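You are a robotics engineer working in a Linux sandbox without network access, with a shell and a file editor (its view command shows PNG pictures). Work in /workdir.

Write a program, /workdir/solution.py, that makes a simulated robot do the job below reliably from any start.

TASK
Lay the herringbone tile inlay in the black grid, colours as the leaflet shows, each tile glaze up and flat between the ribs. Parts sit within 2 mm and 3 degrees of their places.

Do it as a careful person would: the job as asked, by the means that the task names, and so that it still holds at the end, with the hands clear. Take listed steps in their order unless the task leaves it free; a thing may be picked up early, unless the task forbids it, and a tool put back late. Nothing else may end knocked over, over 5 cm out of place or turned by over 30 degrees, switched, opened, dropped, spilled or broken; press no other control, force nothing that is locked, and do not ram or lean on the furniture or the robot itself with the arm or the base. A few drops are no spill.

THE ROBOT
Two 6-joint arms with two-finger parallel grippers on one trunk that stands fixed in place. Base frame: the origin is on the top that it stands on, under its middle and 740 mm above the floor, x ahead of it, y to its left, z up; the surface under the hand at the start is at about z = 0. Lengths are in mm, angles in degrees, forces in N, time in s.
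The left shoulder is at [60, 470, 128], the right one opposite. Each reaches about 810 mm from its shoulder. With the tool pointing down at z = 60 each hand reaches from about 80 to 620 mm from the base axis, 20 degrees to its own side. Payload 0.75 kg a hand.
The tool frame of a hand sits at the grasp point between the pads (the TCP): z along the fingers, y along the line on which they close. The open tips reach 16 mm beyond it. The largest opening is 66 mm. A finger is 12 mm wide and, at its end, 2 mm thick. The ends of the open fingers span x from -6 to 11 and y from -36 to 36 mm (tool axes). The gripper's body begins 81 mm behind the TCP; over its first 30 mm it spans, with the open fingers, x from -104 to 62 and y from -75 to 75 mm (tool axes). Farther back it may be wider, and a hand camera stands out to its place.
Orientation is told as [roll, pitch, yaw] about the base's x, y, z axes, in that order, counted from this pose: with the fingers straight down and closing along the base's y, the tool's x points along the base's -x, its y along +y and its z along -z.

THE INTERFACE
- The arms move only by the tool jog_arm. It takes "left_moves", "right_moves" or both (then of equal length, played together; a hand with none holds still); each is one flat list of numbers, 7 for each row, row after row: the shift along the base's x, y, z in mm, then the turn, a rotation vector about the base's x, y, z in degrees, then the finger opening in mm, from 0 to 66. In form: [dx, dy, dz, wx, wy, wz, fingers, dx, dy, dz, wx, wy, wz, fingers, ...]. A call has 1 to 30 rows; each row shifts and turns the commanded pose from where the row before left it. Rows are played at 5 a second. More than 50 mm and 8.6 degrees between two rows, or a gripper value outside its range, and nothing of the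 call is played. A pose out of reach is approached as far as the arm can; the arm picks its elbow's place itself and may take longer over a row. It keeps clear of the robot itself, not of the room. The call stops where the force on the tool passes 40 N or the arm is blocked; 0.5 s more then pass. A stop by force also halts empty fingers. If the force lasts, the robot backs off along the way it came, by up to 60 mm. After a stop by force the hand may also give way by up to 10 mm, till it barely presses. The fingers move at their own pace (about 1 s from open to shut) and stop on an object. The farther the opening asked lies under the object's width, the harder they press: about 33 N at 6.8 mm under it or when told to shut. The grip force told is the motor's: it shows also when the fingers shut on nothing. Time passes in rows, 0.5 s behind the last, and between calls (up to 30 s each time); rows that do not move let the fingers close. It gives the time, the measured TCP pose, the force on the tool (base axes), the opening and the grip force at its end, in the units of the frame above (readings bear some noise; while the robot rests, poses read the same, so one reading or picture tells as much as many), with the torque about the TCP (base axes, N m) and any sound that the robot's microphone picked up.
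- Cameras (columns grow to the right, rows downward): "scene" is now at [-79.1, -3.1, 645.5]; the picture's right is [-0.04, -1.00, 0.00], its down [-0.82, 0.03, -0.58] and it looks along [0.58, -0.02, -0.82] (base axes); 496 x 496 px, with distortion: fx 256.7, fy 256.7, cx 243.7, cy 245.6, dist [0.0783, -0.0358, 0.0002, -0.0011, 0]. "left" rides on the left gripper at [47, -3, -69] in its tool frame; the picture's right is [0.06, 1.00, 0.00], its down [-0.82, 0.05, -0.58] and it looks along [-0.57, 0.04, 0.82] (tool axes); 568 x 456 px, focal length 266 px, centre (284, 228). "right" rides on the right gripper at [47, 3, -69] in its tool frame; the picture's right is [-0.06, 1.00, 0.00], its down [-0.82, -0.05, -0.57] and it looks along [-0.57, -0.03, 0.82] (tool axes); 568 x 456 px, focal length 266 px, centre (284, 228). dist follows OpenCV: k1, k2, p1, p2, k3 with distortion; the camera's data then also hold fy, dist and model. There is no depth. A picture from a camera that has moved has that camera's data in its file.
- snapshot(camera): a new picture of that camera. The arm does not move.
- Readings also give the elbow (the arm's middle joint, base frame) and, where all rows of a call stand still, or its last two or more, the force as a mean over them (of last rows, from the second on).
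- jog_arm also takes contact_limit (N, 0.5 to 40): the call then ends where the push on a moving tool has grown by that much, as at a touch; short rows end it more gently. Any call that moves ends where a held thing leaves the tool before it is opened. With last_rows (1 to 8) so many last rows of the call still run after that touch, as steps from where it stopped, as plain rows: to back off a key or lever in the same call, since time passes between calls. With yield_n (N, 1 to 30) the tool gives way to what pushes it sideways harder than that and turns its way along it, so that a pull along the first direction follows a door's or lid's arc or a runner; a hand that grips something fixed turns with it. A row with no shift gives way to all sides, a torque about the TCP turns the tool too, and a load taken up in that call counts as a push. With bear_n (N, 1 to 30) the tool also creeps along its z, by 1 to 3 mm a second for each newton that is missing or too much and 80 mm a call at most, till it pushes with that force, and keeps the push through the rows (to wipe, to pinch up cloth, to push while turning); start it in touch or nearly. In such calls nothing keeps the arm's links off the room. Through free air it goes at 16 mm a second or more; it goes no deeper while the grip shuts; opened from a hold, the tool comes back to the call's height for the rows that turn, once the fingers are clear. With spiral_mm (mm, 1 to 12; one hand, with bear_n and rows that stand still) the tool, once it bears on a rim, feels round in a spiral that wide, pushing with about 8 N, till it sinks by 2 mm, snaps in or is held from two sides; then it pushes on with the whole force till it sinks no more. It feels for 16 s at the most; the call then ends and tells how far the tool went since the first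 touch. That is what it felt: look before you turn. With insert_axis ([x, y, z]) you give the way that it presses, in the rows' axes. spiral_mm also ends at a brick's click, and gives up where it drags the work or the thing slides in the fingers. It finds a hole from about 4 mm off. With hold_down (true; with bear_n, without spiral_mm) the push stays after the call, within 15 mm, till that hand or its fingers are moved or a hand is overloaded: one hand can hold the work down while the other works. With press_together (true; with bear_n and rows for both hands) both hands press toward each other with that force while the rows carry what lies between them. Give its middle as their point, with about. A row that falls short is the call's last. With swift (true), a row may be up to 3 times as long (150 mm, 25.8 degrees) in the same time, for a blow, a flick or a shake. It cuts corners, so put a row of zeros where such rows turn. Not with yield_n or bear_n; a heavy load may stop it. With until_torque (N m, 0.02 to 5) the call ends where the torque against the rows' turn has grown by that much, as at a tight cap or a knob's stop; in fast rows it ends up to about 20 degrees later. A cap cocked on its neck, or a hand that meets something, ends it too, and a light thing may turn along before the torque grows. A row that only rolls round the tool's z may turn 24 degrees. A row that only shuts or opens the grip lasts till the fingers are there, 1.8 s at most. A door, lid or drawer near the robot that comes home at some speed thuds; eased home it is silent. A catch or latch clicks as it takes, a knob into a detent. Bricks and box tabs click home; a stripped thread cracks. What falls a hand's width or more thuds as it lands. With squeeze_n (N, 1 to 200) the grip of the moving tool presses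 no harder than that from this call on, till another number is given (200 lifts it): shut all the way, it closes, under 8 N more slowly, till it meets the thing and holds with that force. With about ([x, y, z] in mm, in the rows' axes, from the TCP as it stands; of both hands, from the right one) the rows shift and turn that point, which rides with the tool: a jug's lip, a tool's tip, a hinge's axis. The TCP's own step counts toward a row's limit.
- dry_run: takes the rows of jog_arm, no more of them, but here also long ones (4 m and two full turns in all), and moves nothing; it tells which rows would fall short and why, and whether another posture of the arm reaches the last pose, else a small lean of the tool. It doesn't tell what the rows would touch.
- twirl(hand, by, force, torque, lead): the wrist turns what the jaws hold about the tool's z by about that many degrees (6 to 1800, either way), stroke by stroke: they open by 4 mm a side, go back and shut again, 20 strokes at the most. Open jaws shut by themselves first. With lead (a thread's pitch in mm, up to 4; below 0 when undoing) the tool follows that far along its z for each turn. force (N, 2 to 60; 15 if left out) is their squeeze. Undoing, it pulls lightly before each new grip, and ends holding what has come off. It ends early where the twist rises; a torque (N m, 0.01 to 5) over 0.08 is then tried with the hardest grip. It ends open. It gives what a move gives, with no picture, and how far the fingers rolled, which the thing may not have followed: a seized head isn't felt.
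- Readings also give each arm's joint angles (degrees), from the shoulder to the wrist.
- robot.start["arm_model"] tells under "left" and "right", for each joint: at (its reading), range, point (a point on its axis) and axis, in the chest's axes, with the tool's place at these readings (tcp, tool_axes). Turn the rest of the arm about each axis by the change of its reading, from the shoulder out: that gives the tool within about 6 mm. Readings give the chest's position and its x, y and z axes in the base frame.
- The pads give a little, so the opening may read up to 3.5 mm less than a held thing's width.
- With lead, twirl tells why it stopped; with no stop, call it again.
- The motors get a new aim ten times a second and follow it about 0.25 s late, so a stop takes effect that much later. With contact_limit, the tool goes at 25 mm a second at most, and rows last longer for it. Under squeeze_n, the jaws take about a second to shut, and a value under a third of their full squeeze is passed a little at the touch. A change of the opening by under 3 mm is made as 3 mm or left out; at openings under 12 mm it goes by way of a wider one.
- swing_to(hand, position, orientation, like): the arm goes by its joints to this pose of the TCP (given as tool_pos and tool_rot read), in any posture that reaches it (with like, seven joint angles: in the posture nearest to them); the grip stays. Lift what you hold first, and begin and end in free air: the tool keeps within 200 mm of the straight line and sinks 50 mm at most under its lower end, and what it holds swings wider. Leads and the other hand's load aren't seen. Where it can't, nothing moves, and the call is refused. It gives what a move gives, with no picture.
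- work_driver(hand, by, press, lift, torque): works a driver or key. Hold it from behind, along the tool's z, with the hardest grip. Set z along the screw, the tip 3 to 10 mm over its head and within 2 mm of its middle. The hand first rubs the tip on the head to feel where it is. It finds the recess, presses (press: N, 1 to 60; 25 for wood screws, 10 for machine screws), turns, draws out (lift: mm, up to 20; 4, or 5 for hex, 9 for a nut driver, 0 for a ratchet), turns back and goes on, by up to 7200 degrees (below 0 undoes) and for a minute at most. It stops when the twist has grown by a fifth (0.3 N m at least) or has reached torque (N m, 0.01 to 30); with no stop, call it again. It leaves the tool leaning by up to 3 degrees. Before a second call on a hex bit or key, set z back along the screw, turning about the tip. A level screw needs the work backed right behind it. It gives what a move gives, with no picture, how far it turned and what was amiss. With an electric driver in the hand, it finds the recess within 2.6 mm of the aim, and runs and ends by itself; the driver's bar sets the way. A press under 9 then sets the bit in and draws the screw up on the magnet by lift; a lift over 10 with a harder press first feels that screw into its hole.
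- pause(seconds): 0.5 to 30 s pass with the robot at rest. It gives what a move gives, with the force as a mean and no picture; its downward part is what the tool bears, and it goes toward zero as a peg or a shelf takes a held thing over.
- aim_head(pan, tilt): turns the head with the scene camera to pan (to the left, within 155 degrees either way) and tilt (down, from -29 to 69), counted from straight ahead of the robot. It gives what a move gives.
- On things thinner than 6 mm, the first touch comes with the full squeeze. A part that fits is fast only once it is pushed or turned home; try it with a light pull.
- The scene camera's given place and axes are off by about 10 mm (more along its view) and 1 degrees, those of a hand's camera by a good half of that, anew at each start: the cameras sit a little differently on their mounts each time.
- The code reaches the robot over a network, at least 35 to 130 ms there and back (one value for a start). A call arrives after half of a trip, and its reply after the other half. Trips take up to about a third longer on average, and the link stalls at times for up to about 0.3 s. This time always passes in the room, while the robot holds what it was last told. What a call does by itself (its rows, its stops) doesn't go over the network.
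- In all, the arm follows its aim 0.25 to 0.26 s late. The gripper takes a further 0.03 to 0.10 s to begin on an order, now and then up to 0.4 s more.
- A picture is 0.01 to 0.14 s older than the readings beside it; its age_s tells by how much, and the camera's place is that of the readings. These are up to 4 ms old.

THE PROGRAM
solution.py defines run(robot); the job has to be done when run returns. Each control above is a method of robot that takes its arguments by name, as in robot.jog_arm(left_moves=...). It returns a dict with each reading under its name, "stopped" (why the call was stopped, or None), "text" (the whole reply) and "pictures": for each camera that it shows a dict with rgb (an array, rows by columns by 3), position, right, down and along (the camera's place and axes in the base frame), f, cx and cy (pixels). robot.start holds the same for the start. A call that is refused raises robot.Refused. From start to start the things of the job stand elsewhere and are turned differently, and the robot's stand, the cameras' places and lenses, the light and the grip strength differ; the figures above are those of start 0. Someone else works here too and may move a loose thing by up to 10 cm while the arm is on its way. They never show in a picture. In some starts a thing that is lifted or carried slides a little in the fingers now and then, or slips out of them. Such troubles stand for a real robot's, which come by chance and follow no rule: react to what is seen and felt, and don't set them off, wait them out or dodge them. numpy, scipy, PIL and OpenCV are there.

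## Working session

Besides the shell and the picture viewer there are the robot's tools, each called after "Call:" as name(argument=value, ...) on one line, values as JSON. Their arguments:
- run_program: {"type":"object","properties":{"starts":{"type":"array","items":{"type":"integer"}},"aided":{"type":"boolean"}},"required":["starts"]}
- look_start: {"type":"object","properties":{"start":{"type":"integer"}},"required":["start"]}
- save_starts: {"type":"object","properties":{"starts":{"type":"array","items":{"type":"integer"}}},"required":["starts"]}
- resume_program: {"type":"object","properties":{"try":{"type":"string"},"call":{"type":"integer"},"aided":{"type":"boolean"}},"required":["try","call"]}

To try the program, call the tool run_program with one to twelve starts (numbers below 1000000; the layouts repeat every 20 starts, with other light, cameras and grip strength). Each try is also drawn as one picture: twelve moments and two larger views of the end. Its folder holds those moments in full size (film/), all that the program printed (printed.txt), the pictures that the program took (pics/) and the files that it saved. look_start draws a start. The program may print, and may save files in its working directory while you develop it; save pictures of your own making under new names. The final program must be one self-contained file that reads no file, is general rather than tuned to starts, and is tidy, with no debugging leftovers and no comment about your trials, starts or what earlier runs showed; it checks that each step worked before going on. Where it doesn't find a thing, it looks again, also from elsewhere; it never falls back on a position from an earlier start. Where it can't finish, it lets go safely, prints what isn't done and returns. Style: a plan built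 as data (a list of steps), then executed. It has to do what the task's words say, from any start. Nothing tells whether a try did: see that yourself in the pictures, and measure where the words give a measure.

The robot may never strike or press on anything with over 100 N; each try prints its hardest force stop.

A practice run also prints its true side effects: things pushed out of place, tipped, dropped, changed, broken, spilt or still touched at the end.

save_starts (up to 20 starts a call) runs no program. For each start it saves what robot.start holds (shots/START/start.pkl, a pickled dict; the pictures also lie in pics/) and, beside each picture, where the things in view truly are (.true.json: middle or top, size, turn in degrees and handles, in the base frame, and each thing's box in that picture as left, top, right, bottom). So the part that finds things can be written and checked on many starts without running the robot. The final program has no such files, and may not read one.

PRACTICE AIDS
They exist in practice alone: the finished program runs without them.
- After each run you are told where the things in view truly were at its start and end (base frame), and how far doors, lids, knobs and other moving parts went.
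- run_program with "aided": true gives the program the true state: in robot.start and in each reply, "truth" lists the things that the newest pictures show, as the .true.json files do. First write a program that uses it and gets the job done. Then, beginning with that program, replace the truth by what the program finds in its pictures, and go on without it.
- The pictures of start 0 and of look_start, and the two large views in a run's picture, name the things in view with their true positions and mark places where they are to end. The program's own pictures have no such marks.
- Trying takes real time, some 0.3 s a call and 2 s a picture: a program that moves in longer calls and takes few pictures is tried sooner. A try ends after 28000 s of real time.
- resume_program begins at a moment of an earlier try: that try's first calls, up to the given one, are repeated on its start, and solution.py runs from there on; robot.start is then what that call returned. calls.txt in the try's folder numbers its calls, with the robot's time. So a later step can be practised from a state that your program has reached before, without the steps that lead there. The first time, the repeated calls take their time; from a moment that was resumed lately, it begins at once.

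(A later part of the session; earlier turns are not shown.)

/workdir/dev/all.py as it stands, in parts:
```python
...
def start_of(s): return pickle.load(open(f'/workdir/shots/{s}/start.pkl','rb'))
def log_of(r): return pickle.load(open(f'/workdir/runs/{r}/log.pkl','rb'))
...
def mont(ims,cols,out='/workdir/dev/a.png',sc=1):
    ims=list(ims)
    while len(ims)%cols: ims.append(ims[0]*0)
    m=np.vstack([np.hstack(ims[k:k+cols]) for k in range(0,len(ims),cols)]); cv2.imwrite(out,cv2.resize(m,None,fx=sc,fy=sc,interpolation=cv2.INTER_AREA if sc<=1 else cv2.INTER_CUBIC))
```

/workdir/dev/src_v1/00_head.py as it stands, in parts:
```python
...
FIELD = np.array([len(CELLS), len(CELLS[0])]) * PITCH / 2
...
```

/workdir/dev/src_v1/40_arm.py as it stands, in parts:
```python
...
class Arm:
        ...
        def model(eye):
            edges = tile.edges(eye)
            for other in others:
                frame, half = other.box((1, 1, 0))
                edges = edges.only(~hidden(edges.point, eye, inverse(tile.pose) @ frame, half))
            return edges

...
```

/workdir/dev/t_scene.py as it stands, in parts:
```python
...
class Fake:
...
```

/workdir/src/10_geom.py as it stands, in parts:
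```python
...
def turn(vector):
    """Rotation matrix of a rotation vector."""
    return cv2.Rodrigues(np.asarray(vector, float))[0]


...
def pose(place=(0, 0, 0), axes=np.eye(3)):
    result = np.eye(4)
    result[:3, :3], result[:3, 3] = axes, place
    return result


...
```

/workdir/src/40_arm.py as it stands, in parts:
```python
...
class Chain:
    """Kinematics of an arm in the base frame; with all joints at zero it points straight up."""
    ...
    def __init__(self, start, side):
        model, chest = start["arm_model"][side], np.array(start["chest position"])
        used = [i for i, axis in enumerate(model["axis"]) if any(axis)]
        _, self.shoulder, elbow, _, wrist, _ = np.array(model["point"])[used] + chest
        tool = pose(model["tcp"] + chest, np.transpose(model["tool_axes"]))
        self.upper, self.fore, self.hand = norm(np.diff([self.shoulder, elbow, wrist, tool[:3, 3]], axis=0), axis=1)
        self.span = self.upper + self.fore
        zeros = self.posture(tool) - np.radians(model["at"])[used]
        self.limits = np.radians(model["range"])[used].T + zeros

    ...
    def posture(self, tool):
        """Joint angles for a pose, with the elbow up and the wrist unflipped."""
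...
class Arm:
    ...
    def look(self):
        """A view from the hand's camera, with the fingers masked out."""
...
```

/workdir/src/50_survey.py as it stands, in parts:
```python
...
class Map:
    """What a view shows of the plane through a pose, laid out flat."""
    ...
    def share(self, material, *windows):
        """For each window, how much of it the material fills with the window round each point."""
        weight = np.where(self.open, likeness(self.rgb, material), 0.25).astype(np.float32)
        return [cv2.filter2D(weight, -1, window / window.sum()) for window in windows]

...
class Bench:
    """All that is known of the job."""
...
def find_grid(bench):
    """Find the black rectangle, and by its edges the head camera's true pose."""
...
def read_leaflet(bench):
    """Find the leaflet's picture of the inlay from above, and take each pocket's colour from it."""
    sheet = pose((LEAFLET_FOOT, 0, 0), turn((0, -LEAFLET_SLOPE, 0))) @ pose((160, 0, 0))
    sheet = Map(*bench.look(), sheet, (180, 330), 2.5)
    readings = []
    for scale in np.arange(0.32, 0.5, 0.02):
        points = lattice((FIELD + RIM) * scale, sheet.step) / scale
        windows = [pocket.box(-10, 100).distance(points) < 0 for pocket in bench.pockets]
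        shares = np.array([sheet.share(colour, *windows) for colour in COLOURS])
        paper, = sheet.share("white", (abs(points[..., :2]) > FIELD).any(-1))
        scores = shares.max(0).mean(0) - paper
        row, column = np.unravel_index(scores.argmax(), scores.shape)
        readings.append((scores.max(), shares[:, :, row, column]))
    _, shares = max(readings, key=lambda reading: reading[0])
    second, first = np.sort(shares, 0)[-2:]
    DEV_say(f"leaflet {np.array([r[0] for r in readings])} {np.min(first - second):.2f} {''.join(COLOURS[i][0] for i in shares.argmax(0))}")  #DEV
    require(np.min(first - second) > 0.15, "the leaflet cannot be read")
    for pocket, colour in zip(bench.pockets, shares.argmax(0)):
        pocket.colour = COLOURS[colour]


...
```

```bash
cd /workdir && cat src/60_steps.py src/70_plan.py; cat dev/hooks.py dev/build.sh dev/all.py dev/t_scene.py dev/t_plan.py
```

```text
# ---------------------------------------------------------------- handling a tile

class Transfer(NamedTuple):
    """One carry of a tile, from a source pose to a target pose in a pocket."""
    arm: Arm
    tile: Tile
    grip: np.ndarray    # the tool's pose in the tile's frame
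    source: np.ndarray
    target: np.ndarray
    pocket: Tile
    cost: float


def leaning(lean, point):
    """The pose of a tool that leans about its y, with this point of the tool at the origin."""
    return pose(axes=turn((0, -lean * DEG, 0)) @ POINTING_DOWN) @ pose(-point)


def strain(bench, arm, tool):
    """How ill a pose of the tool and the one above it suit an arm; infinite if it can't take them."""
    cost = 20.0 * sum(norm(difference(tool, failed) / sizes(20, 15)) < 1 for failed in bench.failed)
    stretch = norm(arm.chain.stretch(arm.as_read(raised(tool, LOOK_HEIGHT))))
    if stretch > arm.chain.span - 12 or into_leaflet(tool) > 0 or apply(tool, HAND_BODY)[:, 2].min() < 36:
        return np.inf
    joints = arm.chain.posture(arm.as_read(tool))
    if arm.chain.leeway(joints) < 6 * DEG:
        return np.inf
    return cost + 30 * (ramp(stretch, arm.chain.span - 90, arm.chain.span - 12) ** 3
                        + ramp(joints[4], 55 * DEG, 15 * DEG) ** 2 + ramp(abs(joints[5]), 155 * DEG, 170 * DEG))


def sight(bench, job):
    """Look at the tile from above and measure how it lies."""
    arm, tile = job.arm, job.tile
    for other in bench.arms:
        if other is not arm:
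            other.go_home()
    arm.opening, tile.pose = OPEN, job.source
    arm.move(raised(job.source @ job.grip, LOOK_HEIGHT))
    view = arm.look()
    area = Map(view, arm.camera, job.source, tile.half + 45, 2)
    for laid in bench.laid.values():
        area.leave_out(laid)
    score, place = area.rectangle(tile.colour, tile.half)
    DEV_say(f"sight {score:.2f} {DEV_p(inverse(job.source) @ place)}")  #DEV
    if score > 0.5:
        tile.pose = max(replace(tile, pose=place).turnings(), key=lambda turning: turning[:3, 0] @ job.source[:3, 0])
    require(arm.find(view, tile, [], 3, (1.5, 1.5, 3)) or arm.find(view, tile, [], 7, 8), f"the {tile} is not where it was")
    if strain(bench, arm, tile.pose @ job.grip) == np.inf:
        raise Moved(f"the {tile} needs another grip")


def pick(bench, job):
    arm, tile = job.arm, job.tile
    above = raised(tile.pose @ job.grip, 13)
    arm.move(above, 8)
    arm.settle(above, ROUGH)
    require(arm.find(arm.look(), tile, [], 1.5, 1.5), f"the {tile} is not between the fingers")
    tool = tile.pose @ job.grip
    arm.move(tool, 4, learn=False)
    arm.settle(tool, LEVEL, 3)
    require(norm(arm.miss(tool, LEVEL)) < 2.7, f"the fingers do not get down beside the {tile}")
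    arm.set_fingers(SHUT)
    require(arm.grips, f"the fingers missed the {tile}")
    arm.hold = inverse(job.grip)
    arm.move(raised(tool, LOOK_HEIGHT + max(0, BOARD_Z + THICKNESS - tile.pose[2, 3])), 10)
    check_hold(job)


def check_hold(job):
    """Measure how the tile sits in the fingers, where it may slide; gives the view."""
    arm, tile = job.arm, job.tile
    view, tile.pose = arm.look(), arm.tool @ arm.hold
    require(arm.grips and (arm.find(view, tile, [], (2, 0.5, 2), (1.5, 2, 0.7))
                           or arm.find(view, tile, [], (7, 1, 4), (3, 12, 1.5))), f"the {tile} has slipped")
    arm.hold = inverse(arm.tool) @ tile.pose
    DEV_say(f"hold {DEV_p(job.grip @ arm.hold)} gap {arm.gap}")  #DEV
    return view


def carry(bench, job):
    job.arm.move(raised(job.target, LOOK_HEIGHT - 8) @ inverse(job.arm.hold))
    view = check_hold(job)
    require(any(job.arm.locate(view, bench.laid.values(), [job.tile], shift, 0.8) for shift in (2.5, 6)),
            "the pocket is not to be seen")


def set_down(bench, job):
    """Lower the tile as far as the fingers fit between its neighbours, centre it and let go."""
    arm = job.arm

    def release_pose():
        depth = -apply(inverse(arm.hold), FINGER_END)[:, 2].min()
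        return raised(job.target, max(depth - JOINT_DEPTH, 2)) @ inverse(arm.hold)

    above = raised(job.target, THICKNESS + 4) @ inverse(arm.hold)
    arm.move(above, 6)
    arm.locate(check_hold(job), bench.laid.values(), [job.tile], 0.7, 0.2)
    arm.settle(raised(job.target, THICKNESS + 4) @ inverse(arm.hold), np.multiply(EXACT, 2))
    arm.move(release_pose(), 3, learn=False)
    for _ in range(3):
        arm.settle(release_pose(), EXACT, 5)
        arm.locate(check_hold(job), bench.laid.values(), [job.tile], 0.5, 0.15)
        DEV_say(f"pre {DEV_p(inverse(job.target) @ arm.tool @ arm.hold)} miss {norm(arm.miss(release_pose(), EXACT)):.1f}")  #DEV
        if norm(arm.miss(release_pose(), EXACT)) < 1.5:
            break
    arm.set_fingers(LOOSE)
    arm.move(raised(job.target @ job.grip, LOOK_HEIGHT - 8), 6, learn=False)


def seat(bench, job):
    """Check that the tile lies flat between the ribs, and nudge it in where it rides on one."""
    arm, tile = job.arm, job.tile
    feet = np.c_[CORNERS * tile.half, np.full(4, -THICKNESS)]
    for nudges in range(5):
        view, tile.pose = arm.look(), job.target
        arm.locate(view, bench.laid.values(), [tile], 1, 0.3)
        require(any(arm.find(view, tile, bench.laid.values(), size, size) for size in (2.5, 6)),
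                f"the {tile} is not in its pocket")
        off = apply(inverse(job.target) @ tile.pose, feet) - feet
        DEV_seat(bench, job, off)  #DEV
        if off[:, 2].max() < 2.6 and abs(off[:, :2]).max() < 1.8:
            shift, turned = np.split(difference(tile.pose, job.target), 2)
            tile.pose = pose(np.clip(shift, -0.6, 0.6) * (1, 1, 0)) @ job.target @ flat_pose(0, 0, 0, turned[2])
            bench.loose.remove(tile)
            bench.laid[job.pocket], bench.troubles, bench.failed = tile, 0, []
            return
        require(nudges < 4, f"the {tile} does not go in")
        nudge(bench, job, feet, off)


def nudge(bench, job, feet, off):
    """Push the tile's riding side inward with the shut fingers, level with the laid tiles' faces."""
    arm, sides = job.arm, []
    for ends in ([0, 1], [1, 2], [2, 3], [3, 0]):
        middle = feet[ends].mean(0) * (1, 1, 0)
        out = middle / norm(middle)
        over = off[ends] @ out
        along = (feet[ends[0]] - feet[ends[1]]) * np.clip(0.12 * (over[0] - over[1]), -0.3, 0.3)
        sides.append((over.max() + 0.5 * off[ends, 2].mean(), middle + along, out, over.max()))
    _, spot, out, over = max(sides, key=lambda side: side[0])
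    start, end = apply(job.target, [spot + out * (over + 14), spot - out * 3])
    tools = [flat_pose(0, 0, 0.3, yaw_of(job.target) + quarter * np.pi / 2) @ leaning(lean, FINGER_END[1])
             for lean in (0, -15, -29) for quarter in (0, 1, -1, 2)]
    costs = [max(strain(bench, arm, pose(point) @ tool) for point in (start, end)) + rank for rank, tool in enumerate(tools)]
    tool = tools[np.argmin(costs)]
    DEV_say(f"nudge {spot} tool {np.argmin(costs)} {min(costs):.0f}")  #DEV
    arm.opening = 0.0
    arm.move(pose(start + 20 * UP) @ tool, 12)
    arm.move(pose(start) @ tool, 5, learn=False)
    arm.settle(pose(start) @ tool, LEVEL, 2)
    arm.move(pose(end) @ tool, 2.5, learn=False)
    DEV_say(f"pushed {DEV_p(inverse(job.target) @ arm.tool @ inverse(pose(end) @ tool) @ job.target @ pose(spot))}")  #DEV
    arm.move(pose(end + 20 * UP) @ tool, 8, learn=False)
    arm.opening = OPEN
    arm.move(raised(job.target @ job.grip, LOOK_HEIGHT - 8), 10)
    arm.set_fingers(OPEN)


def let_go(bench, job):
    """After a trouble: put back a tile that is still held, and lift the hand clear."""
    arm = job.arm
    if arm.grips:
        back = raised(job.source, 4) @ inverse(arm.hold)
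        arm.move(raised(arm.tool, max(0, SAFE_Z - arm.tool[2, 3])), 8, learn=False)
        arm.move(raised(back, LOOK_HEIGHT - 8))
        arm.move(back, 5, learn=False)
    arm.set_fingers(LOOSE if arm.opening == SHUT else arm.opening)
    arm.move(raised(arm.tool, max(0, SAFE_Z - arm.tool[2, 3])), 8, learn=False)


# ---------------------------------------------------------------- the plan

class Step(NamedTuple):
    action: Callable    # is called with the bench and the subjects
    subjects: tuple = ()


class Planner:
    """Chooses for each pocket a tile, an arm and a grip."""

    def __init__(self, bench):
        self.bench = bench
        self.grips = [(arm, cost + abs(shift) / 2, shift,
                       pose((shift, 0, -GRIP_DEPTH)) @ leaning(lean, FINGER_END.mean(0)))
                      for arm, (lean, cost), shift in product(bench.arms, LEANS.items(), (0, -20, 20))]
        self.ways = {thing: [self.ways_to_grip(thing, arm, shift, grip) for arm, _, shift, grip in self.grips]
                     for thing in bench.loose + bench.empty}

    def ways_to_grip(self, thing, arm, shift, grip):
        """Cost, wrist roll and pose for each turning of a tile or pocket that allows this grip."""
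        ways = []
        for turning in thing.turnings() if abs(shift) < thing.half[0] / 2 else ():
            tool = turning @ grip
            cost = strain(self.bench, arm, tool)
            if cost < np.inf:
                cost = 0.5 * cost + self.crowding(thing, tool) if thing in self.bench.loose else cost
                ways.append((cost, arm.chain.posture(arm.as_read(tool))[5], turning))
        return ways

    def crowding(self, tile, tool):
        """The cost of other tiles and the grid near the open fingers."""
        points = np.concatenate([apply(tool, on_finger(FINGER_END, OPEN + 6, side)) for side in (1, -1)])
        boxes = [other.box() for other in (*self.bench.loose, *self.bench.laid) if other is not tile]
        boxes.append(Box(np.eye(4), np.r_[FIELD + RIM + 10, FLOOR_Z]))
        return 100 * ramp(min(box.distance(points).min() for box in boxes), 6, -2) ** 2

    def transfer(self, tile, origin, pocket):
        """The best way to carry a tile that lies as origin does to a pocket; it may be of infinite cost."""
        options = [Transfer(None, tile, None, None, None, pocket, np.inf)]
        for (arm, cost, _, grip), picks, drops in zip(self.grips, self.ways[origin], self.ways[pocket]):
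            for (picking, roll, source), (dropping, new_roll, target) in product(picks, drops):
                travel = 2 * abs(new_roll - roll) + norm((target - source)[:3, 3]) / 50
                options.append(Transfer(arm, tile, grip, source, target, pocket, cost + picking + dropping + travel))
        return min(options, key=lambda option: option.cost)

    def route(self, tile, pocket):
        """Cost and transfers: straight to the pocket, or by way of an empty one where the grip changes."""
        routes = [[self.transfer(tile, tile, pocket)]]
        routes += [[self.transfer(tile, tile, stop), self.transfer(tile, stop, pocket)] for stop in self.bench.empty
                   if stop is not pocket and stop.cells >= tile.cells
                   and not any(other.covers(stop) for other in self.bench.loose)]
        return min(((sum(job.cost + 25 for job in route), route) for route in routes), key=lambda pair: pair[0])

    def steps(self):
        """The laying steps, as far as there are tiles in reach. A tile on the grid is used first."""
        tiles = self.bench.loose
        pockets = sorted(self.bench.empty, key=lambda pocket: any(t.covers(pocket) and not t.fits(pocket) for t in tiles))
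        routes, costs = {}, np.zeros((len(pockets), len(tiles)))
        for (row, pocket), (column, tile) in product(enumerate(pockets), enumerate(tiles)):
            cost, route = self.route(tile, pocket) if tile.fits(pocket) else (np.inf, None)
            if cost < np.inf:
                urgent = row == 0 and any(tile.covers(other) for other in self.bench.pockets + tiles if other is not tile)
                routes[row, column], costs[row, column] = route, cost - 500 * urgent - 1000 * (len(pockets) + 1 - row)
        chosen, steps = dict(zip(*linear_sum_assignment(costs))), []
        for row in range(len(pockets)):
            route = routes.get((row, chosen.get(row)))
            if not route:
                require(steps, f"there is no {pockets[row]} in reach")
                break
            DEV_route(self.bench, route)  #DEV
            steps += [Step(action, (job,)) for job in route for action in (sight, pick, carry, set_down)]
            steps.append(Step(seat, (route[-1],)))
        return steps


def mark_prepared(bench):
    bench.prepared, bench.troubles = True, 0


def make_plan(bench):
    """The steps that can be laid down from what is known."""
    if not bench.prepared:
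        return [*(Step(ready_arm, (arm,)) for arm in bench.arms), Step(find_grid), Step(read_leaflet),
                *(Step(align_arm, (arm,)) for arm in bench.arms), Step(mark_prepared)]
    return (Planner(bench).steps() if bench.surveyed else []) + [Step(survey)]


def recover(bench, step):
    """Remember where a step went wrong, and free the hand."""
    for job in step.subjects:
        if isinstance(job, Transfer):
            bench.failed.append((job.source if step.action in (sight, pick) else job.target) @ job.grip)
            for _ in range(3):
                try:
                    return let_go(bench, job)
                except (Trouble, bench.robot.Refused) as trouble:
                    print(f"While letting go: {trouble}")


def run(robot):
    bench = Bench(robot)
    while (bench.empty or not bench.surveyed) and bench.troubles < MOST_TROUBLES:
        step = Step(make_plan)
        try:
            for step in make_plan(bench):
                DEV_say(f"== {step.action.__name__}")  #DEV
                step.action(bench, *step.subjects)
        except (Trouble, robot.Refused) as trouble:
            print(f"Trouble in {step.action.__name__}: {trouble}")
            DEV_say(f"TROUBLE {step.action.__name__}: {trouble}")  #DEV
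            bench.troubles += 1
            bench.surveyed = isinstance(trouble, Moved)
            recover(bench, step)
    if bench.empty:
        print("Not done, still to be laid:", ", ".join(map(str, bench.empty)))
    else:
        print("All tiles lie flat in their pockets.")

import pickle, os, time
np.set_printoptions(precision=2, suppress=True, linewidth=200)
DEVLOG = []; DEVTXT = []; DEVN = [0, 0]
def DEV_p(T):
    return '[' + ' '.join('%.1f' % v for v in T[:3, 3]) + ' | ' + ' '.join('%.1f' % v for v in turn_of(T) / DEG) + ']'
def DEV_say(s):
    if s[:2] == '==': DEVSTEP[0] = s[3:]
    DEVTXT.append(f'c{DEVN[1]} v{DEVN[0]} {s}')
def DEV_call(arm, reply):
    h = arm.side
    DEVLOG.append(dict(k='call', n=DEVN[1], side=h, aim=arm.aim, reading=arm.reading, q=arm.joints, gap=arm.gap, F=reply[h + '_force'], grip=reply[h + '_grasp_force'], t=reply['time_s']))
    extra = [l for l in reply['text'].split('\n') if not l.startswith(('left', 'right', 'time_s', 'chest', 'head'))]
    if extra or reply['stopped']: DEV_say(f"TEXT {extra} {reply['stopped']}")
def DEV_step(arm, path, way, short):
    DEVLOG[-1].update(goal=path[-1], way=way, short=short, leads=arm.leads.copy(), rows=len(path))
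def DEV_view(view, picture, arm):
    DEVN[0] += 1; view.n = DEVN[0]
    DEVLOG.append(dict(k='view', n=view.n, call=DEVN[1], side=arm and arm.side, tool=arm and arm.tool, mount=arm and arm.mount, gap=arm and arm.gap, truth=DEVTRUTH[0],
                       pic={k: (cv2.imencode('.png', v)[1] if k == 'rgb' else v) for k, v in picture.items()}))
    view.log = DEVLOG[-1]; view.log['fits'] = []; view.log['jobs'] = []
    return view
def DEV_job(view, kind, arm, tile, a, b, shift, degrees):
    T = lambda t: (t.colour, t.cells, t.pose.copy())
    if hasattr(view, 'log'): view.log['jobs'].append(dict(kind=kind, tool=arm.tool, tile=tile and T(tile), a=[T(t) for t in a], b=[T(t) for t in b], shift=shift, degrees=degrees, step=DEVSTEP[0], reading=arm.reading, grid=arm.grid))
DEVSTEP = ['']; DEVG = [None]
def DEV_true(T):
    tr = DEVTRUTH[0] or []
    us = [u for u in tr if 'inlay tile' in u['name']]
    if not us or DEVG[0] is None: return ''
    u = min(us, key=lambda u: norm(u['centre'] - DEVG[0] - T[:3, 3]))
    return f"true {apply(inverse(T), u['centre'] - DEVG[0]) + (0, 0, 5) + 0} yaw {(u['yaw'] + 45) % 90 - 45} tilt {u['tilt']}"
def DEV_seat(bench, job, off):
    DEV_say(f"SEAT {'ABCDEFGHIJKL'[bench.pockets.index(job.pocket)]} {DEV_p(inverse(job.target) @ job.tile.pose)} top {off[:, 2].max():.1f} over {abs(off[:, :2]).max():.1f} {DEV_true(job.target)}")
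def DEV_route(bench, route):
    DEV_say('route ' + ' + '.join(f"{j.tile} {j.source[:2, 3].round()} {j.arm.side[0]} ->{'ABCDEFGHIJKL'[bench.pockets.index(j.pocket)]} lean {np.degrees(np.arctan2(j.grip[0, 2], -j.grip[2, 2])):.0f} shift {apply(j.grip, FINGER_END.mean(0))[0]:.0f} ext " + ','.join('%.0f' % norm(j.arm.chain.stretch(j.arm.as_read(X @ j.grip))) for X in (j.source, j.target)) + ' roll ' + ','.join('%.0f' % np.degrees(j.arm.chain.posture(j.arm.as_read(X @ j.grip))[5]) for X in (j.source, j.target)) + f" cost {j.cost:.0f}" for j in route))
def DEV_fit(v):
    if not hasattr(v, 'log'): return
    frame, edges, place, found, st, miss = v.last
    v.log['fits'].append((v.project(apply(frame, edges.point)).astype('f4'), found, frame))
DEVTRUTH = [None]
class DEVRobot:
    def __init__(s, r): s.r = r; s.start = r.start; s.Refused = r.Refused
    def __getattr__(s, k):
        def f(**kw):
            out = getattr(s.r, k)(**kw); DEVN[1] += 1; DEVTRUTH[0] = out.get('truth'); return out
        return f
def DEV_dump():
    pickle.dump(DEVLOG, open('log.pkl', 'wb')); open('log.txt', 'w').write('\n'.join(DEVTXT) + '\n')
_run = run
def run(robot):
    t = time.time()
    for u in robot.start.get('truth', []):
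        if u['name'] == 'setting grid': DEVG[0] = np.array(u['centre']) * (1, 1, 0)
    try: _run(DEVRobot(robot))
    finally: DEV_say('real time %.0f' % (time.time() - t)); DEV_dump()
#!/bin/bash
# build.sh [extra.py] : dev build with hooks ; build.sh final
cd /workdir
if [ "$1" = final ]; then cat src/*.py | grep -v '#DEV$' > solution.py; else cat src/*.py $1 dev/hooks.py > solution.py; fi
python3 -m py_compile solution.py
import glob,pickle,json,sys
for f in sorted(glob.glob('/workdir/src/*.py')): exec(compile(open(f).read(),f,'exec'))
if 'run' not in globals(): run=None
exec(open('/workdir/dev/hooks.py').read())
def start_of(s): return pickle.load(open(f'/workdir/shots/{s}/start.pkl','rb'))
def log_of(r): return pickle.load(open(f'/workdir/runs/{r}/log.pkl','rb'))
def pic_of(e): return {k:(cv2.imdecode(v,1) if k=='rgb' else v) for k,v in e['pic'].items()}
def mont(ims,cols,out='/workdir/dev/a.png',sc=1):
    ims=list(ims)
    while len(ims)%cols: ims.append(ims[0]*0)
    m=np.vstack([np.hstack(ims[k:k+cols]) for k in range(0,len(ims),cols)]); cv2.imwrite(out,cv2.resize(m,None,fx=sc,fy=sc,interpolation=cv2.INTER_AREA if sc<=1 else cv2.INTER_CUBIC))
exec(open('/workdir/dev/all.py').read())
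COL='blue white yellow white green green red red white white yellow blue'.split()
class Fake:
    Refused=KeyError
    def __init__(s,st,pic): s.start=st; s.pic=pic
    def snapshot(s,camera): return {'pictures':{'scene':s.pic}}
Arm.go_home=lambda s:None
def test(name,st,pic,T):
    b=Bench(Fake(st,pic)); DEVTXT.clear(); t0=time.time()
    g=np.array([t for t in T if t['name']=='setting grid'][0]['centre'])*(1,1,0)
    try:
        find_grid(b)
        try: read_leaflet(b)
        except Trouble as e: pass
        for p,c in zip(b.pockets,'blue white yellow green green white red white red white yellow blue'.split()): p.colour=c
        collect_tiles(b,*b.look())
    except Trouble as e: print(e)
    tl=[(t,c) for t,c in zip([t for t in T if 'inlay tile' in t['name']],COL)]
    E=np.array([min(((t.pose[:2,3]-(u['centre']-g)[:2]) for u,c in tl if c==t.colour),key=norm) for t in b.loose]+[[0,0]])
    sc=[float(l.split()[6]) for l in DEVTXT if 'seen' in l]
    print(name,DEVTXT[0][6:].replace('np.float64',''),[l[-17:] for l in DEVTXT if 'leaflet' in l],len(b.loose),min(sc+[9]),abs(E).max(0),'%.1fs'%(time.time()-t0))
if __name__=='__main__':
    for r in (0,1,2,8):
        L=log_of(f'005_start{r}'); test(r,L[0],L[1]['pictures']['scene'],L[0]['truth']); print([l for l in DEVTXT if 'leaflet' in l])
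    for s in ():
        st=start_of(s); test(s,st,st['pictures']['scene'],json.load(open(glob.glob(f'/workdir/shots/{s}/pics/*scene*true.json')[0]))['things'])
exec(open('/workdir/dev/all.py').read())
COL='blue white yellow white green green red red white white yellow blue'.split()
for s in range(20):
    class R: start=start_of(s)
    T=json.load(open(glob.glob(f'/workdir/shots/{s}/pics/*scene*true.json')[0]))['things']
    g=np.array([t for t in T if t['name']=='setting grid'][0]['centre'])*(1,1,0)
    b=Bench(R); DEVTXT.clear()
    for a in b.arms: a.grid=pose(g); assert norm(a.chain.forward(a.joints)[0]-a.reading)<1e-6
    for p,c in zip(b.pockets,'blue white yellow green green white red white red white yellow blue'.split()): p.colour=c
    b.loose=[Tile(c,1+(t['size'][0]>60),flat_pose(*(t['centre']-g)[:2],23,t['yaw']*DEG)) for t,c in zip(T,COL)]
    t0=time.time(); st=Planner(b).steps()
    print(s,g[:2],len(st),'%.1fs'%(time.time()-t0),' '.join(l.split()[-1] for l in DEVTXT))
    for l in DEVTXT:
        if s in map(int,sys.argv[1:]) or '+' in l or 'lean 0' in l or 'lean -' in l or int(l.split()[-1])>35: print('   ',l[12:])
print(np.degrees(a.chain.limits))
```

```bash
cd /workdir && cat > dev/tmp.py <<'E'
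exec(open('/workdir/dev/all.py').read())
st=start_of(0)
for side in ('left','right'):
    m=st['arm_model'][side]
    print(side, m['at'], m['range'], np.round(m['axis'],2).tolist())
    c=Chain(st,side); tool = pose(m["tcp"] + np.array(st['chest position']), np.transpose(m["tool_axes"]))
    print(np.degrees(c.posture(tool)))
E
python3 dev/tmp.py; python3 dev/t_scene.py
```

```text
left [55.86, 39.49, 0.01, 31.67, 0.06, 109.9, 55.54] [[-175.0, 175.0], [-104.0, 70.0], [0.0, 0.0], [2.0, 178.0], [-175.0, 175.0], [-105.0, 126.0], [-175.0, 175.0]] [[0.0, 0.0, -1.0], [0.83, 0.56, 0.0], [0.0, 0.0, 0.0], [0.83, 0.56, 0.0], [-0.53, 0.78, -0.32], [0.83, 0.56, -0.0], [0.01, -0.01, 1.0]]
[ 55.86  50.73  20.42   0.02 109.89  55.58]
right [39.36, 2.29, 0.0, 81.87, -0.01, 96.72, 39.14] [[-175.0, 175.0], [-104.0, 70.0], [0.0, 0.0], [2.0, 178.0], [-175.0, 175.0], [-105.0, 126.0], [-175.0, 175.0]] [[0.0, 0.0, 1.0], [-0.63, 0.77, 0.0], [0.0, 0.0, 0.0], [-0.63, 0.77, 0.0], [0.77, 0.63, 0.1], [-0.63, 0.77, -0.0], [-0.01, -0.01, -1.0]]
[-39.37  13.5   70.67   0.04  96.68 -39.19]
0 grid 0.88 0.70 0.52 [383.2 -18.9 -12.5 | 0.7 1.0 0.2] ['0.15 rrrwrrwwrwwr'] 12 0.76 [2. 5.] 4.7s
['c0 v2 leaflet [0.64 0.59 0.56 0.54 0.57 0.59 0.58 0.55 0.54] 0.15 rrrwrrwwrwwr']
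1 grid 0.96 0.68 0.52 [383.8 -36.7 11.6 | 0.1 -0.0 0.3] ['0.00 rrrrrrrrrrrw'] 12 0.8 [5. 4.] 4.4s
['c0 v5 leaflet [0.61 0.54 0.49 0.46 0.48 0.48 0.46 0.44 0.42] 0.00 rrrrrrrrrrrw']
2 grid 0.92 0.69 0.51 [374.3 -87.5 -10.6 | 0.4 0.3 -0.0] ['0.72 wwwwwwwwwwww'] 12 0.8 [5. 4.] 4.5s
['c0 v8 leaflet [0.62 0.61 0.54 0.51 0.53 0.53 0.52 0.53 0.5 ] 0.72 wwwwwwwwwwww']
8  grid 0.91 0.68 0.55 [334.4 6.5 -0.0 | -0.1 0.3 -0.4] ['0.00 rrrrrrrrrrrr'] 12 0.83 [5. 4.] 4.4s
['c0 v11 leaflet [0.73 0.65 0.56 0.55 0.58 0.69 0.66 0.63 0.64] 0.00 rrrrrrrrrrrr']
```

```bash
cd /workdir && python3 - <<'E'
import re
p='src/40_arm.py'; s=open(p).read()
s=s.replace('''        zeros = self.posture(tool) - np.radians(model["at"])[used]
''','''        zeros = (self.posture(tool) - np.radians(model["at"])[used]) * self.AXES[:, 1]
''')
open(p,'w').write(s)
E
cat > dev/tmp.py <<'E'
__name__='x'
exec(open('/workdir/dev/t_scene.py').read())
ims=[]
for r in (0,1,2,8):
    L=log_of(f'005_start{r}'); b=Bench(Fake(L[0],L[1]['pictures']['scene'])); find_grid(b)
    sheet = pose((LEAFLET_FOOT, 0, 0), turn((0, -LEAFLET_SLOPE, 0))) @ pose((160, 0, 0))
    sheet = Map(*b.look(), sheet, (180, 330), 1)
    ims.append(sheet.rgb[::-1,::-1,::-1].astype('u1'))
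mont(ims,2)
print(np.degrees(b.arms[1].chain.limits))
E
python3 dev/tmp.py
```

```text
[[-175.    -92.8    -9.2  -175.   -105.04 -175.  ]
 [ 175.     81.2   166.8   175.    125.96  175.  ]]
```

View /workdir/dev/a.png

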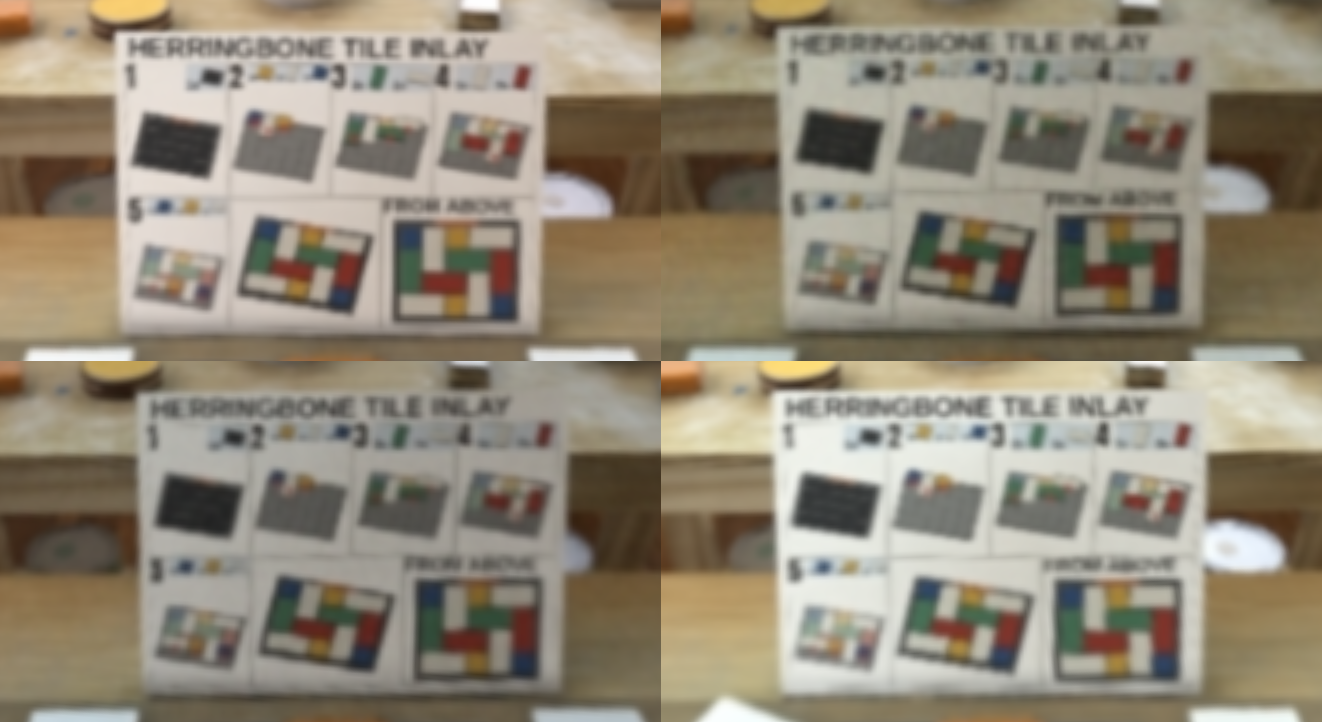

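```bash
cd /workdir && python3 - <<'E'
p='src/50_survey.py'; s=open(p).read()
s=s.replace('''    sheet = Map(*bench.look(), sheet, (180, 330), 2.5)
    readings = []
    for scale in np.arange(0.32, 0.5, 0.02):''','''    sheet = Map(*bench.look(), sheet, (180, 260), 2.5)
    sheet.rgb *= 200 / np.percentile(sheet.rgb[24:-24, 32:-32], 70, (0, 1))
    readings = []
    for scale in np.arange(0.34, 0.52, 0.02):''')
s=s.replace('''        paper, = sheet.share("white", (abs(points[..., :2]) > FIELD).any(-1))
        scores = shares.max(0).mean(0) - paper
''','''        paper, = sheet.share("white", (abs(points[..., :2]) > FIELD).any(-1))
        scores = shares.max(0).mean(0) + shares.max(1).min(0) - paper
''')
s=s.replace('''    """Find the leaflet's picture of the inlay from above, and take each pocket's colour from it."""''','''    """Take each pocket's colour from the picture of the inlay from above: all glazes in a dark frame."""''')
open(p,'w').write(s)
E
sed -i 's/for s in ():/for s in range(20):/' dev/t_scene.py; sed -i "s/ or 'lean -' in l//" dev/t_plan.py; python3 dev/t_scene.py | cut -c1-170; python3 dev/t_plan.py
```

```text
0 grid 0.88 0.70 0.52 [383.2 -18.9 -12.5 | 0.7 1.0 0.2] ['0.60 bwyggwrwrwyb'] 12 0.76 [2. 5.] 3.9s
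['c0 v2 leaflet [1.02 1.01 1.12 1.38 1.55 1.49 1.22 0.9  0.61] 0.60 bwyggwrwrwyb']
1 grid 0.96 0.68 0.52 [383.8 -36.7 11.6 | 0.1 -0.0 0.3] ['0.44 bwyggwrwrwyb'] 12 0.8 [5. 4.] 3.9s
['c0 v5 leaflet [0.92 0.96 1.1  1.32 1.48 1.32 1.04 0.76 0.61] 0.44 bwyggwrwrwyb']
2 grid 0.92 0.69 0.51 [374.3 -87.5 -10.6 | 0.4 0.3 -0.0] ['0.56 bwyggwrwrwyb'] 12 0.8 [5. 4.] 3.9s
['c0 v8 leaflet [0.94 0.99 1.11 1.37 1.57 1.44 1.22 0.91 0.62] 0.56 bwyggwrwrwyb']
8  grid 0.91 0.68 0.55 [334.4 6.5 -0.0 | -0.1 0.3 -0.4] ['0.53 bwyggwrwrwyb'] 12 0.83 [5. 4.] 3.7s
['c0 v11 leaflet [1.08 0.99 1.09 1.44 1.62 1.56 1.34 1.04 0.65] 0.53 bwyggwrwrwyb']
0  grid 0.88 0.67 0.44 [383.8 -18.8 -13.3 | 0.7 1.0 0.2] ['0.67 bwyggwrwrwyb'] 12 0.76 [2. 5.] 3.8s
1  grid 0.96 0.66 0.50 [383.4 -36.7 12.3 | 0.1 -0.1 0.3] ['0.71 bwyggwrwrwyb'] 12 0.8 [5. 4.] 3.8s
2  grid 0.89 0.61 0.44 [373.7 -87.7 -10.0 | 0.6 0.0 -0.2] ['0.62 bwyggwrwrwyb'] 12 0.8 [5. 4.] 3.8s
3  grid 0.93 0.77 0.67 [382.9 17.4 -7.7 | -0.2 0.3 0.6] ['0.70 bwyggwrwrwyb'] 12 0.7 [2. 5.] 3.8s
4  grid 0.94 0.69 0.53 [373.9 26.2 4.8 | 0.2 0.9 -0.1] ['0.81 bwyggwrwrwyb'] 12 0.85 [2. 4.] 3.7s
5  grid 0.91 0.65 0.51 [391.3 -117.6 -5.8 | 0.2 0.4 1.0] ['0.56 bwyggwrwrwyb'] 12 0.57 [ 5. 36.] 4.0s
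6  grid 0.93 0.67 0.50 [368.3 -7.2 2.3 | 0.4 0.8 0.4] ['0.66 bwyggwrwrwyb'] 12 0.87 [5. 5.] 3.9s
7  grid 0.87 0.60 0.50 [387.2 -38.9 -10.7 | -0.0 0.2 -0.1] ['0.26 bwyggwrwrwyb'] 12 0.86 [2. 7.] 3.9s
8  grid 0.91 0.64 0.51 [334.5 6.4 -0.0 | 0.0 0.4 -0.3] ['0.71 bwyggwrwrwyb'] 12 0.66 [5. 6.] 3.8s
9  grid 0.90 0.61 0.42 [386.4 -33.9 1.4 | -0.1 0.8 1.5] ['0.74 bwyggwrwrwyb'] 12 0.84 [5. 7.] 3.9s
10  grid 0.95 0.67 0.59 [394.6 -11.4 4.2 | 1.0 -0.4 0.9] ['0.43 bwyggwrwrwyb'] 12 0.76 [5. 4.] 3.8s
11  grid 0.94 0.70 0.57 [379.3 -20.6 19.3 | 0.1 0.1 0.2] ['0.00 bwyggbrwrwyb'] 12 0.86 [2. 4.] 3.8s
12  grid 0.92 0.62 0.46 [375.5 -19.8 -6.1 | -0.2 1.0 1.7] ['0.77 bwyggwrwrwyb'] 12 0.9 [5. 4.] 3.8s
13  grid 0.85 0.69 0.55 [396.0 -70.8 -1.5 | 0.8 0.2 0.5] ['0.73 bwyggwrwrwyb'] 12 0.76 [5. 7.] 3.8s
14  grid 0.93 0.64 0.55 [369.5 -43.7 -4.1 | -0.2 0.9 -0.3] ['0.82 bwyggwrwrwyb'] 12 0.9 [5. 5.] 3.8s
15  grid 0.88 0.72 0.66 [380.0 -35.4 28.3 | -0.6 -0.5 0.5] ['0.54 bwyggwrwrwyb'] 12 0.86 [5. 4.] 3.8s
16  grid 0.89 0.66 0.53 [371.6 -9.4 -16.3 | 0.3 0.9 1.4] ['0.57 bwyggwrwrwyb'] 12 0.78 [4. 4.] 3.7s
17  grid 0.94 0.66 0.50 [338.4 34.3 -4.9 | 0.2 0.4 -0.1] ['0.56 bwyggwrwrwyb'] 12 0.53 [5. 9.] 3.7s
18  grid 0.75 0.65 0.53 [380.8 -33.2 23.0 | -0.2 -0.2 -0.1] ['0.82 bwyggwrwrwyb'] 12 0.87 [5. 4.] 3.8s
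19  grid 0.93 0.66 0.55 [366.5 -24.5 14.5 | -0.6 0.6 0.8] ['0.66 bwyggwrwrwyb'] 12 0.65 [2. 5.] 4.0s
0 [385. -30.] 60 0.5s 6 9 12 6 9 4 9 6 6 8 10 6
1 [385. -30.] 60 0.5s 6 9 12 6 9 4 9 6 6 8 10 6
2 [385. -80.] 60 0.5s 9 27 9 6 8 4 12 6 5 7 12 6
3 [385.  20.] 60 0.5s 6 7 13 6 11 5 8 6 6 5 9 7
4 [385.  20.] 60 0.5s 6 8 14 6 11 5 9 6 6 5 9 7
5 [ 385. -130.] 60 0.5s 20 8 10 13 6 32 10 6 5 7 21 7
6 [385. -30.] 60 0.5s 7 10 12 6 9 4 9 6 6 7 10 6
7 [385. -30.] 60 0.5s 6 9 13 6 9 4 9 6 6 8 10 7
8 [335.  20.] 60 0.5s 7 5 10 5 9 5 10 6 6 5 10 7
9 [385. -30.] 60 0.5s 6 9 12 6 9 4 9 6 6 8 10 6
10 [385. -30.] 60 0.5s 6 9 12 6 8 4 9 6 6 8 10 7
11 [385. -30.] 60 0.5s 6 9 12 6 9 4 9 6 6 8 10 6
12 [385. -30.] 60 0.5s 6 9 12 6 10 4 9 6 6 8 10 7
13 [385. -80.] 60 0.5s 9 27 10 6 9 4 12 6 5 7 12 7
14 [385. -30.] 60 0.5s 7 9 12 6 9 4 9 6 6 8 10 7
15 [385. -30.] 60 0.5s 6 9 12 6 8 4 9 6 6 8 10 6
16 [385. -30.] 60 0.5s 6 8 13 6 9 4 10 6 6 7 10 7
17 [335.  20.] 60 0.5s 7 7 10 5 10 5 10 6 6 5 9 6
18 [385. -30.] 60 0.5s 7 9 12 6 9 4 9 6 6 8 10 7
19 [385. -30.] 60 0.5s 6 9 12 6 9 4 9 6 6 8 10 7
[[-175.    -92.77   -9.23 -175.   -105.03 -175.  ]
 [ 175.     81.23  166.77  175.    125.97  175.  ]]
```

```bash
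cd /workdir && dev/build.sh
```

```text
(no output)
```

Call:
run_program(starts=[1], aided=true)

```text
start 1: the program ran to its end; ended at 741 s after 429 calls; force stops 0; side effects: none; picture: runs/011_start1/film.png
truly, at the start (base frame, mm): square inlay tile middle [435.0, 322.0, 18.0], turned -90.0 degrees; long inlay tile middle [416.0, 210.0, 18.0], turned -90.0 degrees; square inlay tile middle [336.0, -398.0, 18.0], turned -90.0 degrees; long inlay tile middle [497.0, -270.0, 18.0], turned -90.0 degrees; long inlay tile middle [254.0, -270.0, 18.0], turned -90.0 degrees; long inlay tile middle [335.0, 210.0, 18.0], turned -90.0 degrees; long inlay tile middle [335.0, -270.0, 18.0], turned -90.0 degrees; long inlay tile middle [254.0, 210.0, 18.0], turned -90.0 degrees; long inlay tile middle [497.0, 210.0, 18.0], turned -90.0 degrees; long inlay tile middle [416.0, -270.0, 18.0], turned -90.0 degrees; square inlay tile middle [335.0, 322.0, 18.0], turned -90.0 degrees; square inlay tile middle [441.0, -396.0, 18.0], turned 31.0 degrees; setting grid middle [385.0, -30.0, 17.0], turned -90.0 degrees; tile work board middle [375.0, -30.0, 10.0], turned -90.0 degrees; inlay leaflet middle [662.0, -31.0, 133.0], turned -90.0 degrees; drop cloth middle [478.0, -590.0, 25.0], its own corners [[558.0, -687.0, 7.0], [511.0, -593.0, 1.0], [560.0, -512.0, 40.0], [396.0, -586.0, 3.0]], 16% lying open
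truly, at the end (base frame, mm): square inlay tile middle [464.0, 75.0, 23.0], turned -90.0 degrees; long inlay tile middle [438.0, 23.0, 23.0], turned 180.0 degrees; square inlay tile middle [464.0, -30.0, 23.0], turned -90.0 degrees; long inlay tile middle [464.0, -107.0, 23.0], turned -90.0 degrees; long inlay tile middle [411.0, -55.0, 23.0], turned -91.0 degrees; long inlay tile middle [387.0, 75.0, 23.0], turned 180.0 degrees; long inlay tile middle [385.0, -134.0, 23.0], turned -1.0 degrees; long inlay tile middle [360.0, -3.0, 23.0], turned -90.0 degrees; long inlay tile middle [308.0, 50.0, 23.0], turned 90.0 degrees; long inlay tile middle [334.0, -80.0, 23.0], turned 0.0 degrees; square inlay tile middle [307.0, -28.0, 23.0], turned 180.0 degrees; square inlay tile middle [307.0, -134.0, 23.0], turned 90.0 degrees; drop cloth middle [478.0, -590.0, 25.0], its own corners [[558.0, -687.0, 7.0], [511.0, -593.0, 1.0], [560.0, -512.0, 40.0], [396.0, -586.0, 3.0]], 16% lying open
Trouble in carry: the pocket is not to be seen
Trouble in carry: the pocket is not to be seen
Trouble in carry: the pocket is not to be seen
Trouble in carry: the pocket is not to be seen
Trouble in carry: the pocket is not to be seen
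Trouble in pick: the fingers do not get down beside the long green tile
Trouble in pick: the fingers do not get down beside the long green tile
Trouble in carry: the pocket is not to be seen
All tiles lie flat in their pockets.
```

View /workdir/runs/011_start1/film.png

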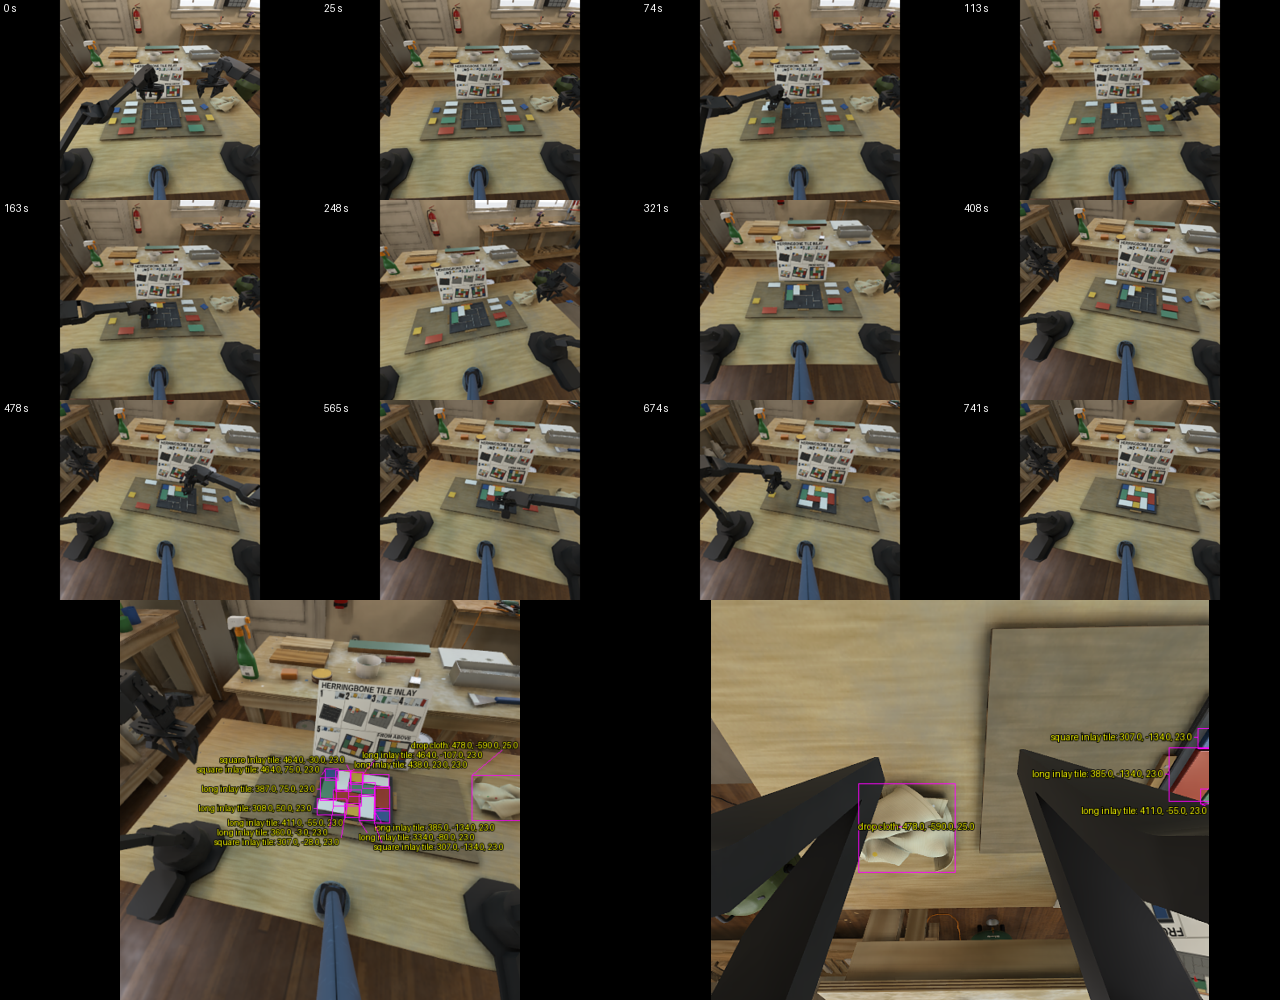

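```bash
cd /workdir; tail -1 runs/011_start1/log.txt; grep -E "TROUBLE|SEAT|pre |nudge|pushed|TEXT" runs/011_start1/log.txt | cut -c1-150
```

```text
c429 v129 real time 686
c29 v11 pre [0.2 0.2 5.3 | -0.0 0.0 0.0] miss 0.5
c32 v12 SEAT A [-0.5 0.4 1.5 | 0.2 0.5 0.2] top 1.8 over 0.7 true [0. 0. 0.] yaw 0.0 tilt 0
c52 v18 pre [-0.1 0.2 7.1 | -0.2 0.2 -0.0] miss 0.6
c55 v19 SEAT B [0.4 0.7 0.4 | 0.0 0.4 0.0] top 0.7 over 0.8 true [0. 0. 0.] yaw 0.0 tilt 0
c80 v25 pre [-0.4 -0.1 6.5 | -0.2 0.6 0.1] miss 0.7
c83 v26 SEAT C [-0.4 0.2 -0.4 | 0.3 0.3 -0.1] top -0.2 over 0.5 true [-1.  0.  0.] yaw 0.0 tilt 0
c100 v32 pre [0.5 -0.4 4.8 | -0.1 0.1 0.1] miss 1.3
c103 v33 SEAT D [0.5 -0.6 0.2 | -0.4 -0.4 0.0] top 0.7 over 0.7 true [0. 0. 0.] yaw 0.0 tilt 0
c115 v37 TROUBLE carry: the pocket is not to be seen
c132 v42 TROUBLE carry: the pocket is not to be seen
c150 v47 TROUBLE carry: the pocket is not to be seen
c169 v52 TROUBLE carry: the pocket is not to be seen
c189 v57 TROUBLE carry: the pocket is not to be seen
c205 v60 TROUBLE pick: the fingers do not get down beside the long green tile
c218 v63 TROUBLE pick: the fingers do not get down beside the long green tile
c239 v70 pre [-0.2 0.4 3.7 | 0.1 -0.1 0.1] miss 0.9
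c242 v71 SEAT E [-1.6 -0.4 1.6 | 0.5 -1.0 0.4] top 2.7 over 1.6 true [0. 1. 0.] yaw 0.0 tilt 0
c242 v71 nudge [-50.25   1.85  -0.  ] tool 8 9
c246 v71 pushed [-50.8 2.0 0.3 | 0.3 -0.1 -0.1]
c250 v72 SEAT E [-1.7 -0.4 1.6 | 0.6 -1.0 0.4] top 2.7 over 1.7 true [0. 1. 0.] yaw 0.0 tilt 0
c250 v72 nudge [-50.25   2.07  -0.  ] tool 8 9
c255 v72 pushed [-50.9 2.4 1.5 | 0.0 0.1 0.0]
c259 v73 SEAT E [-1.8 -0.4 1.5 | 0.5 -1.1 0.4] top 2.7 over 1.7 true [0. 1. 0.] yaw 0.0 tilt 0
c259 v73 nudge [-50.25   1.97  -0.  ] tool 8 9
c262 v73 pushed [-50.0 2.6 1.0 | 0.2 0.0 0.1]
c266 v74 SEAT E [-1.6 -0.4 1.5 | 0.5 -1.0 0.4] top 2.5 over 1.6 true [0. 1. 0.] yaw 0.0 tilt 0
c281 v80 pre [-0.1 0.2 5.8 | -0.3 0.1 -0.0] miss 0.5
c284 v81 SEAT F [-0.5 0.6 -0.1 | 0.1 -0.1 0.1] top 0.0 over 0.8 true [0. 1. 0.] yaw 0.0 tilt 0
c303 v87 pre [-0.1 0.5 4.1 | -0.2 0.1 -0.2] miss 1.0
c306 v88 SEAT G [-0.8 0.3 0.9 | 0.5 -0.3 -0.2] top 1.4 over 0.8 true [0. 0. 0.] yaw 0.0 tilt 0
c321 v94 pre [-0.3 -0.0 5.4 | -0.2 -0.1 -0.2] miss 0.9
c324 v95 SEAT H [-0.2 0.2 -0.4 | 0.7 0.2 -0.1] top 0.1 over 0.5 true [-1.  0.  0.] yaw 0.0 tilt 0
c341 v101 pre [0.0 0.4 4.5 | -0.3 -0.1 -0.0] miss 1.1
c344 v102 SEAT I [0.1 0.5 0.4 | 0.8 -0.5 -0.1] top 1.1 over 0.8 true [0. 0. 0.] yaw -1.0 tilt 0
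c356 v106 TROUBLE carry: the pocket is not to be seen
c378 v113 pre [0.0 0.2 4.9 | 0.0 0.1 0.2] miss 0.5
c381 v114 SEAT J [-0.5 0.3 0.3 | 0.3 0.2 -0.1] top 0.6 over 0.6 true [-2.  1.  0.] yaw 0.0 tilt 0
c400 v120 pre [-0.1 -0.1 3.9 | 0.7 0.7 0.2] miss 1.0
c403 v121 SEAT K [0.0 -0.9 -0.7 | -0.1 -0.0 -0.1] top -0.6 over 1.0 true [ 0. -2.  0.] yaw 0.0 tilt 0
c424 v127 pre [0.5 -0.2 5.1 | 0.2 0.5 0.1] miss 1.1
c427 v128 SEAT L [-0.2 -0.9 0.2 | 0.4 -0.3 0.0] top 0.5 over 0.9 true [0. 0. 0.] yaw 0.0 tilt 0
```

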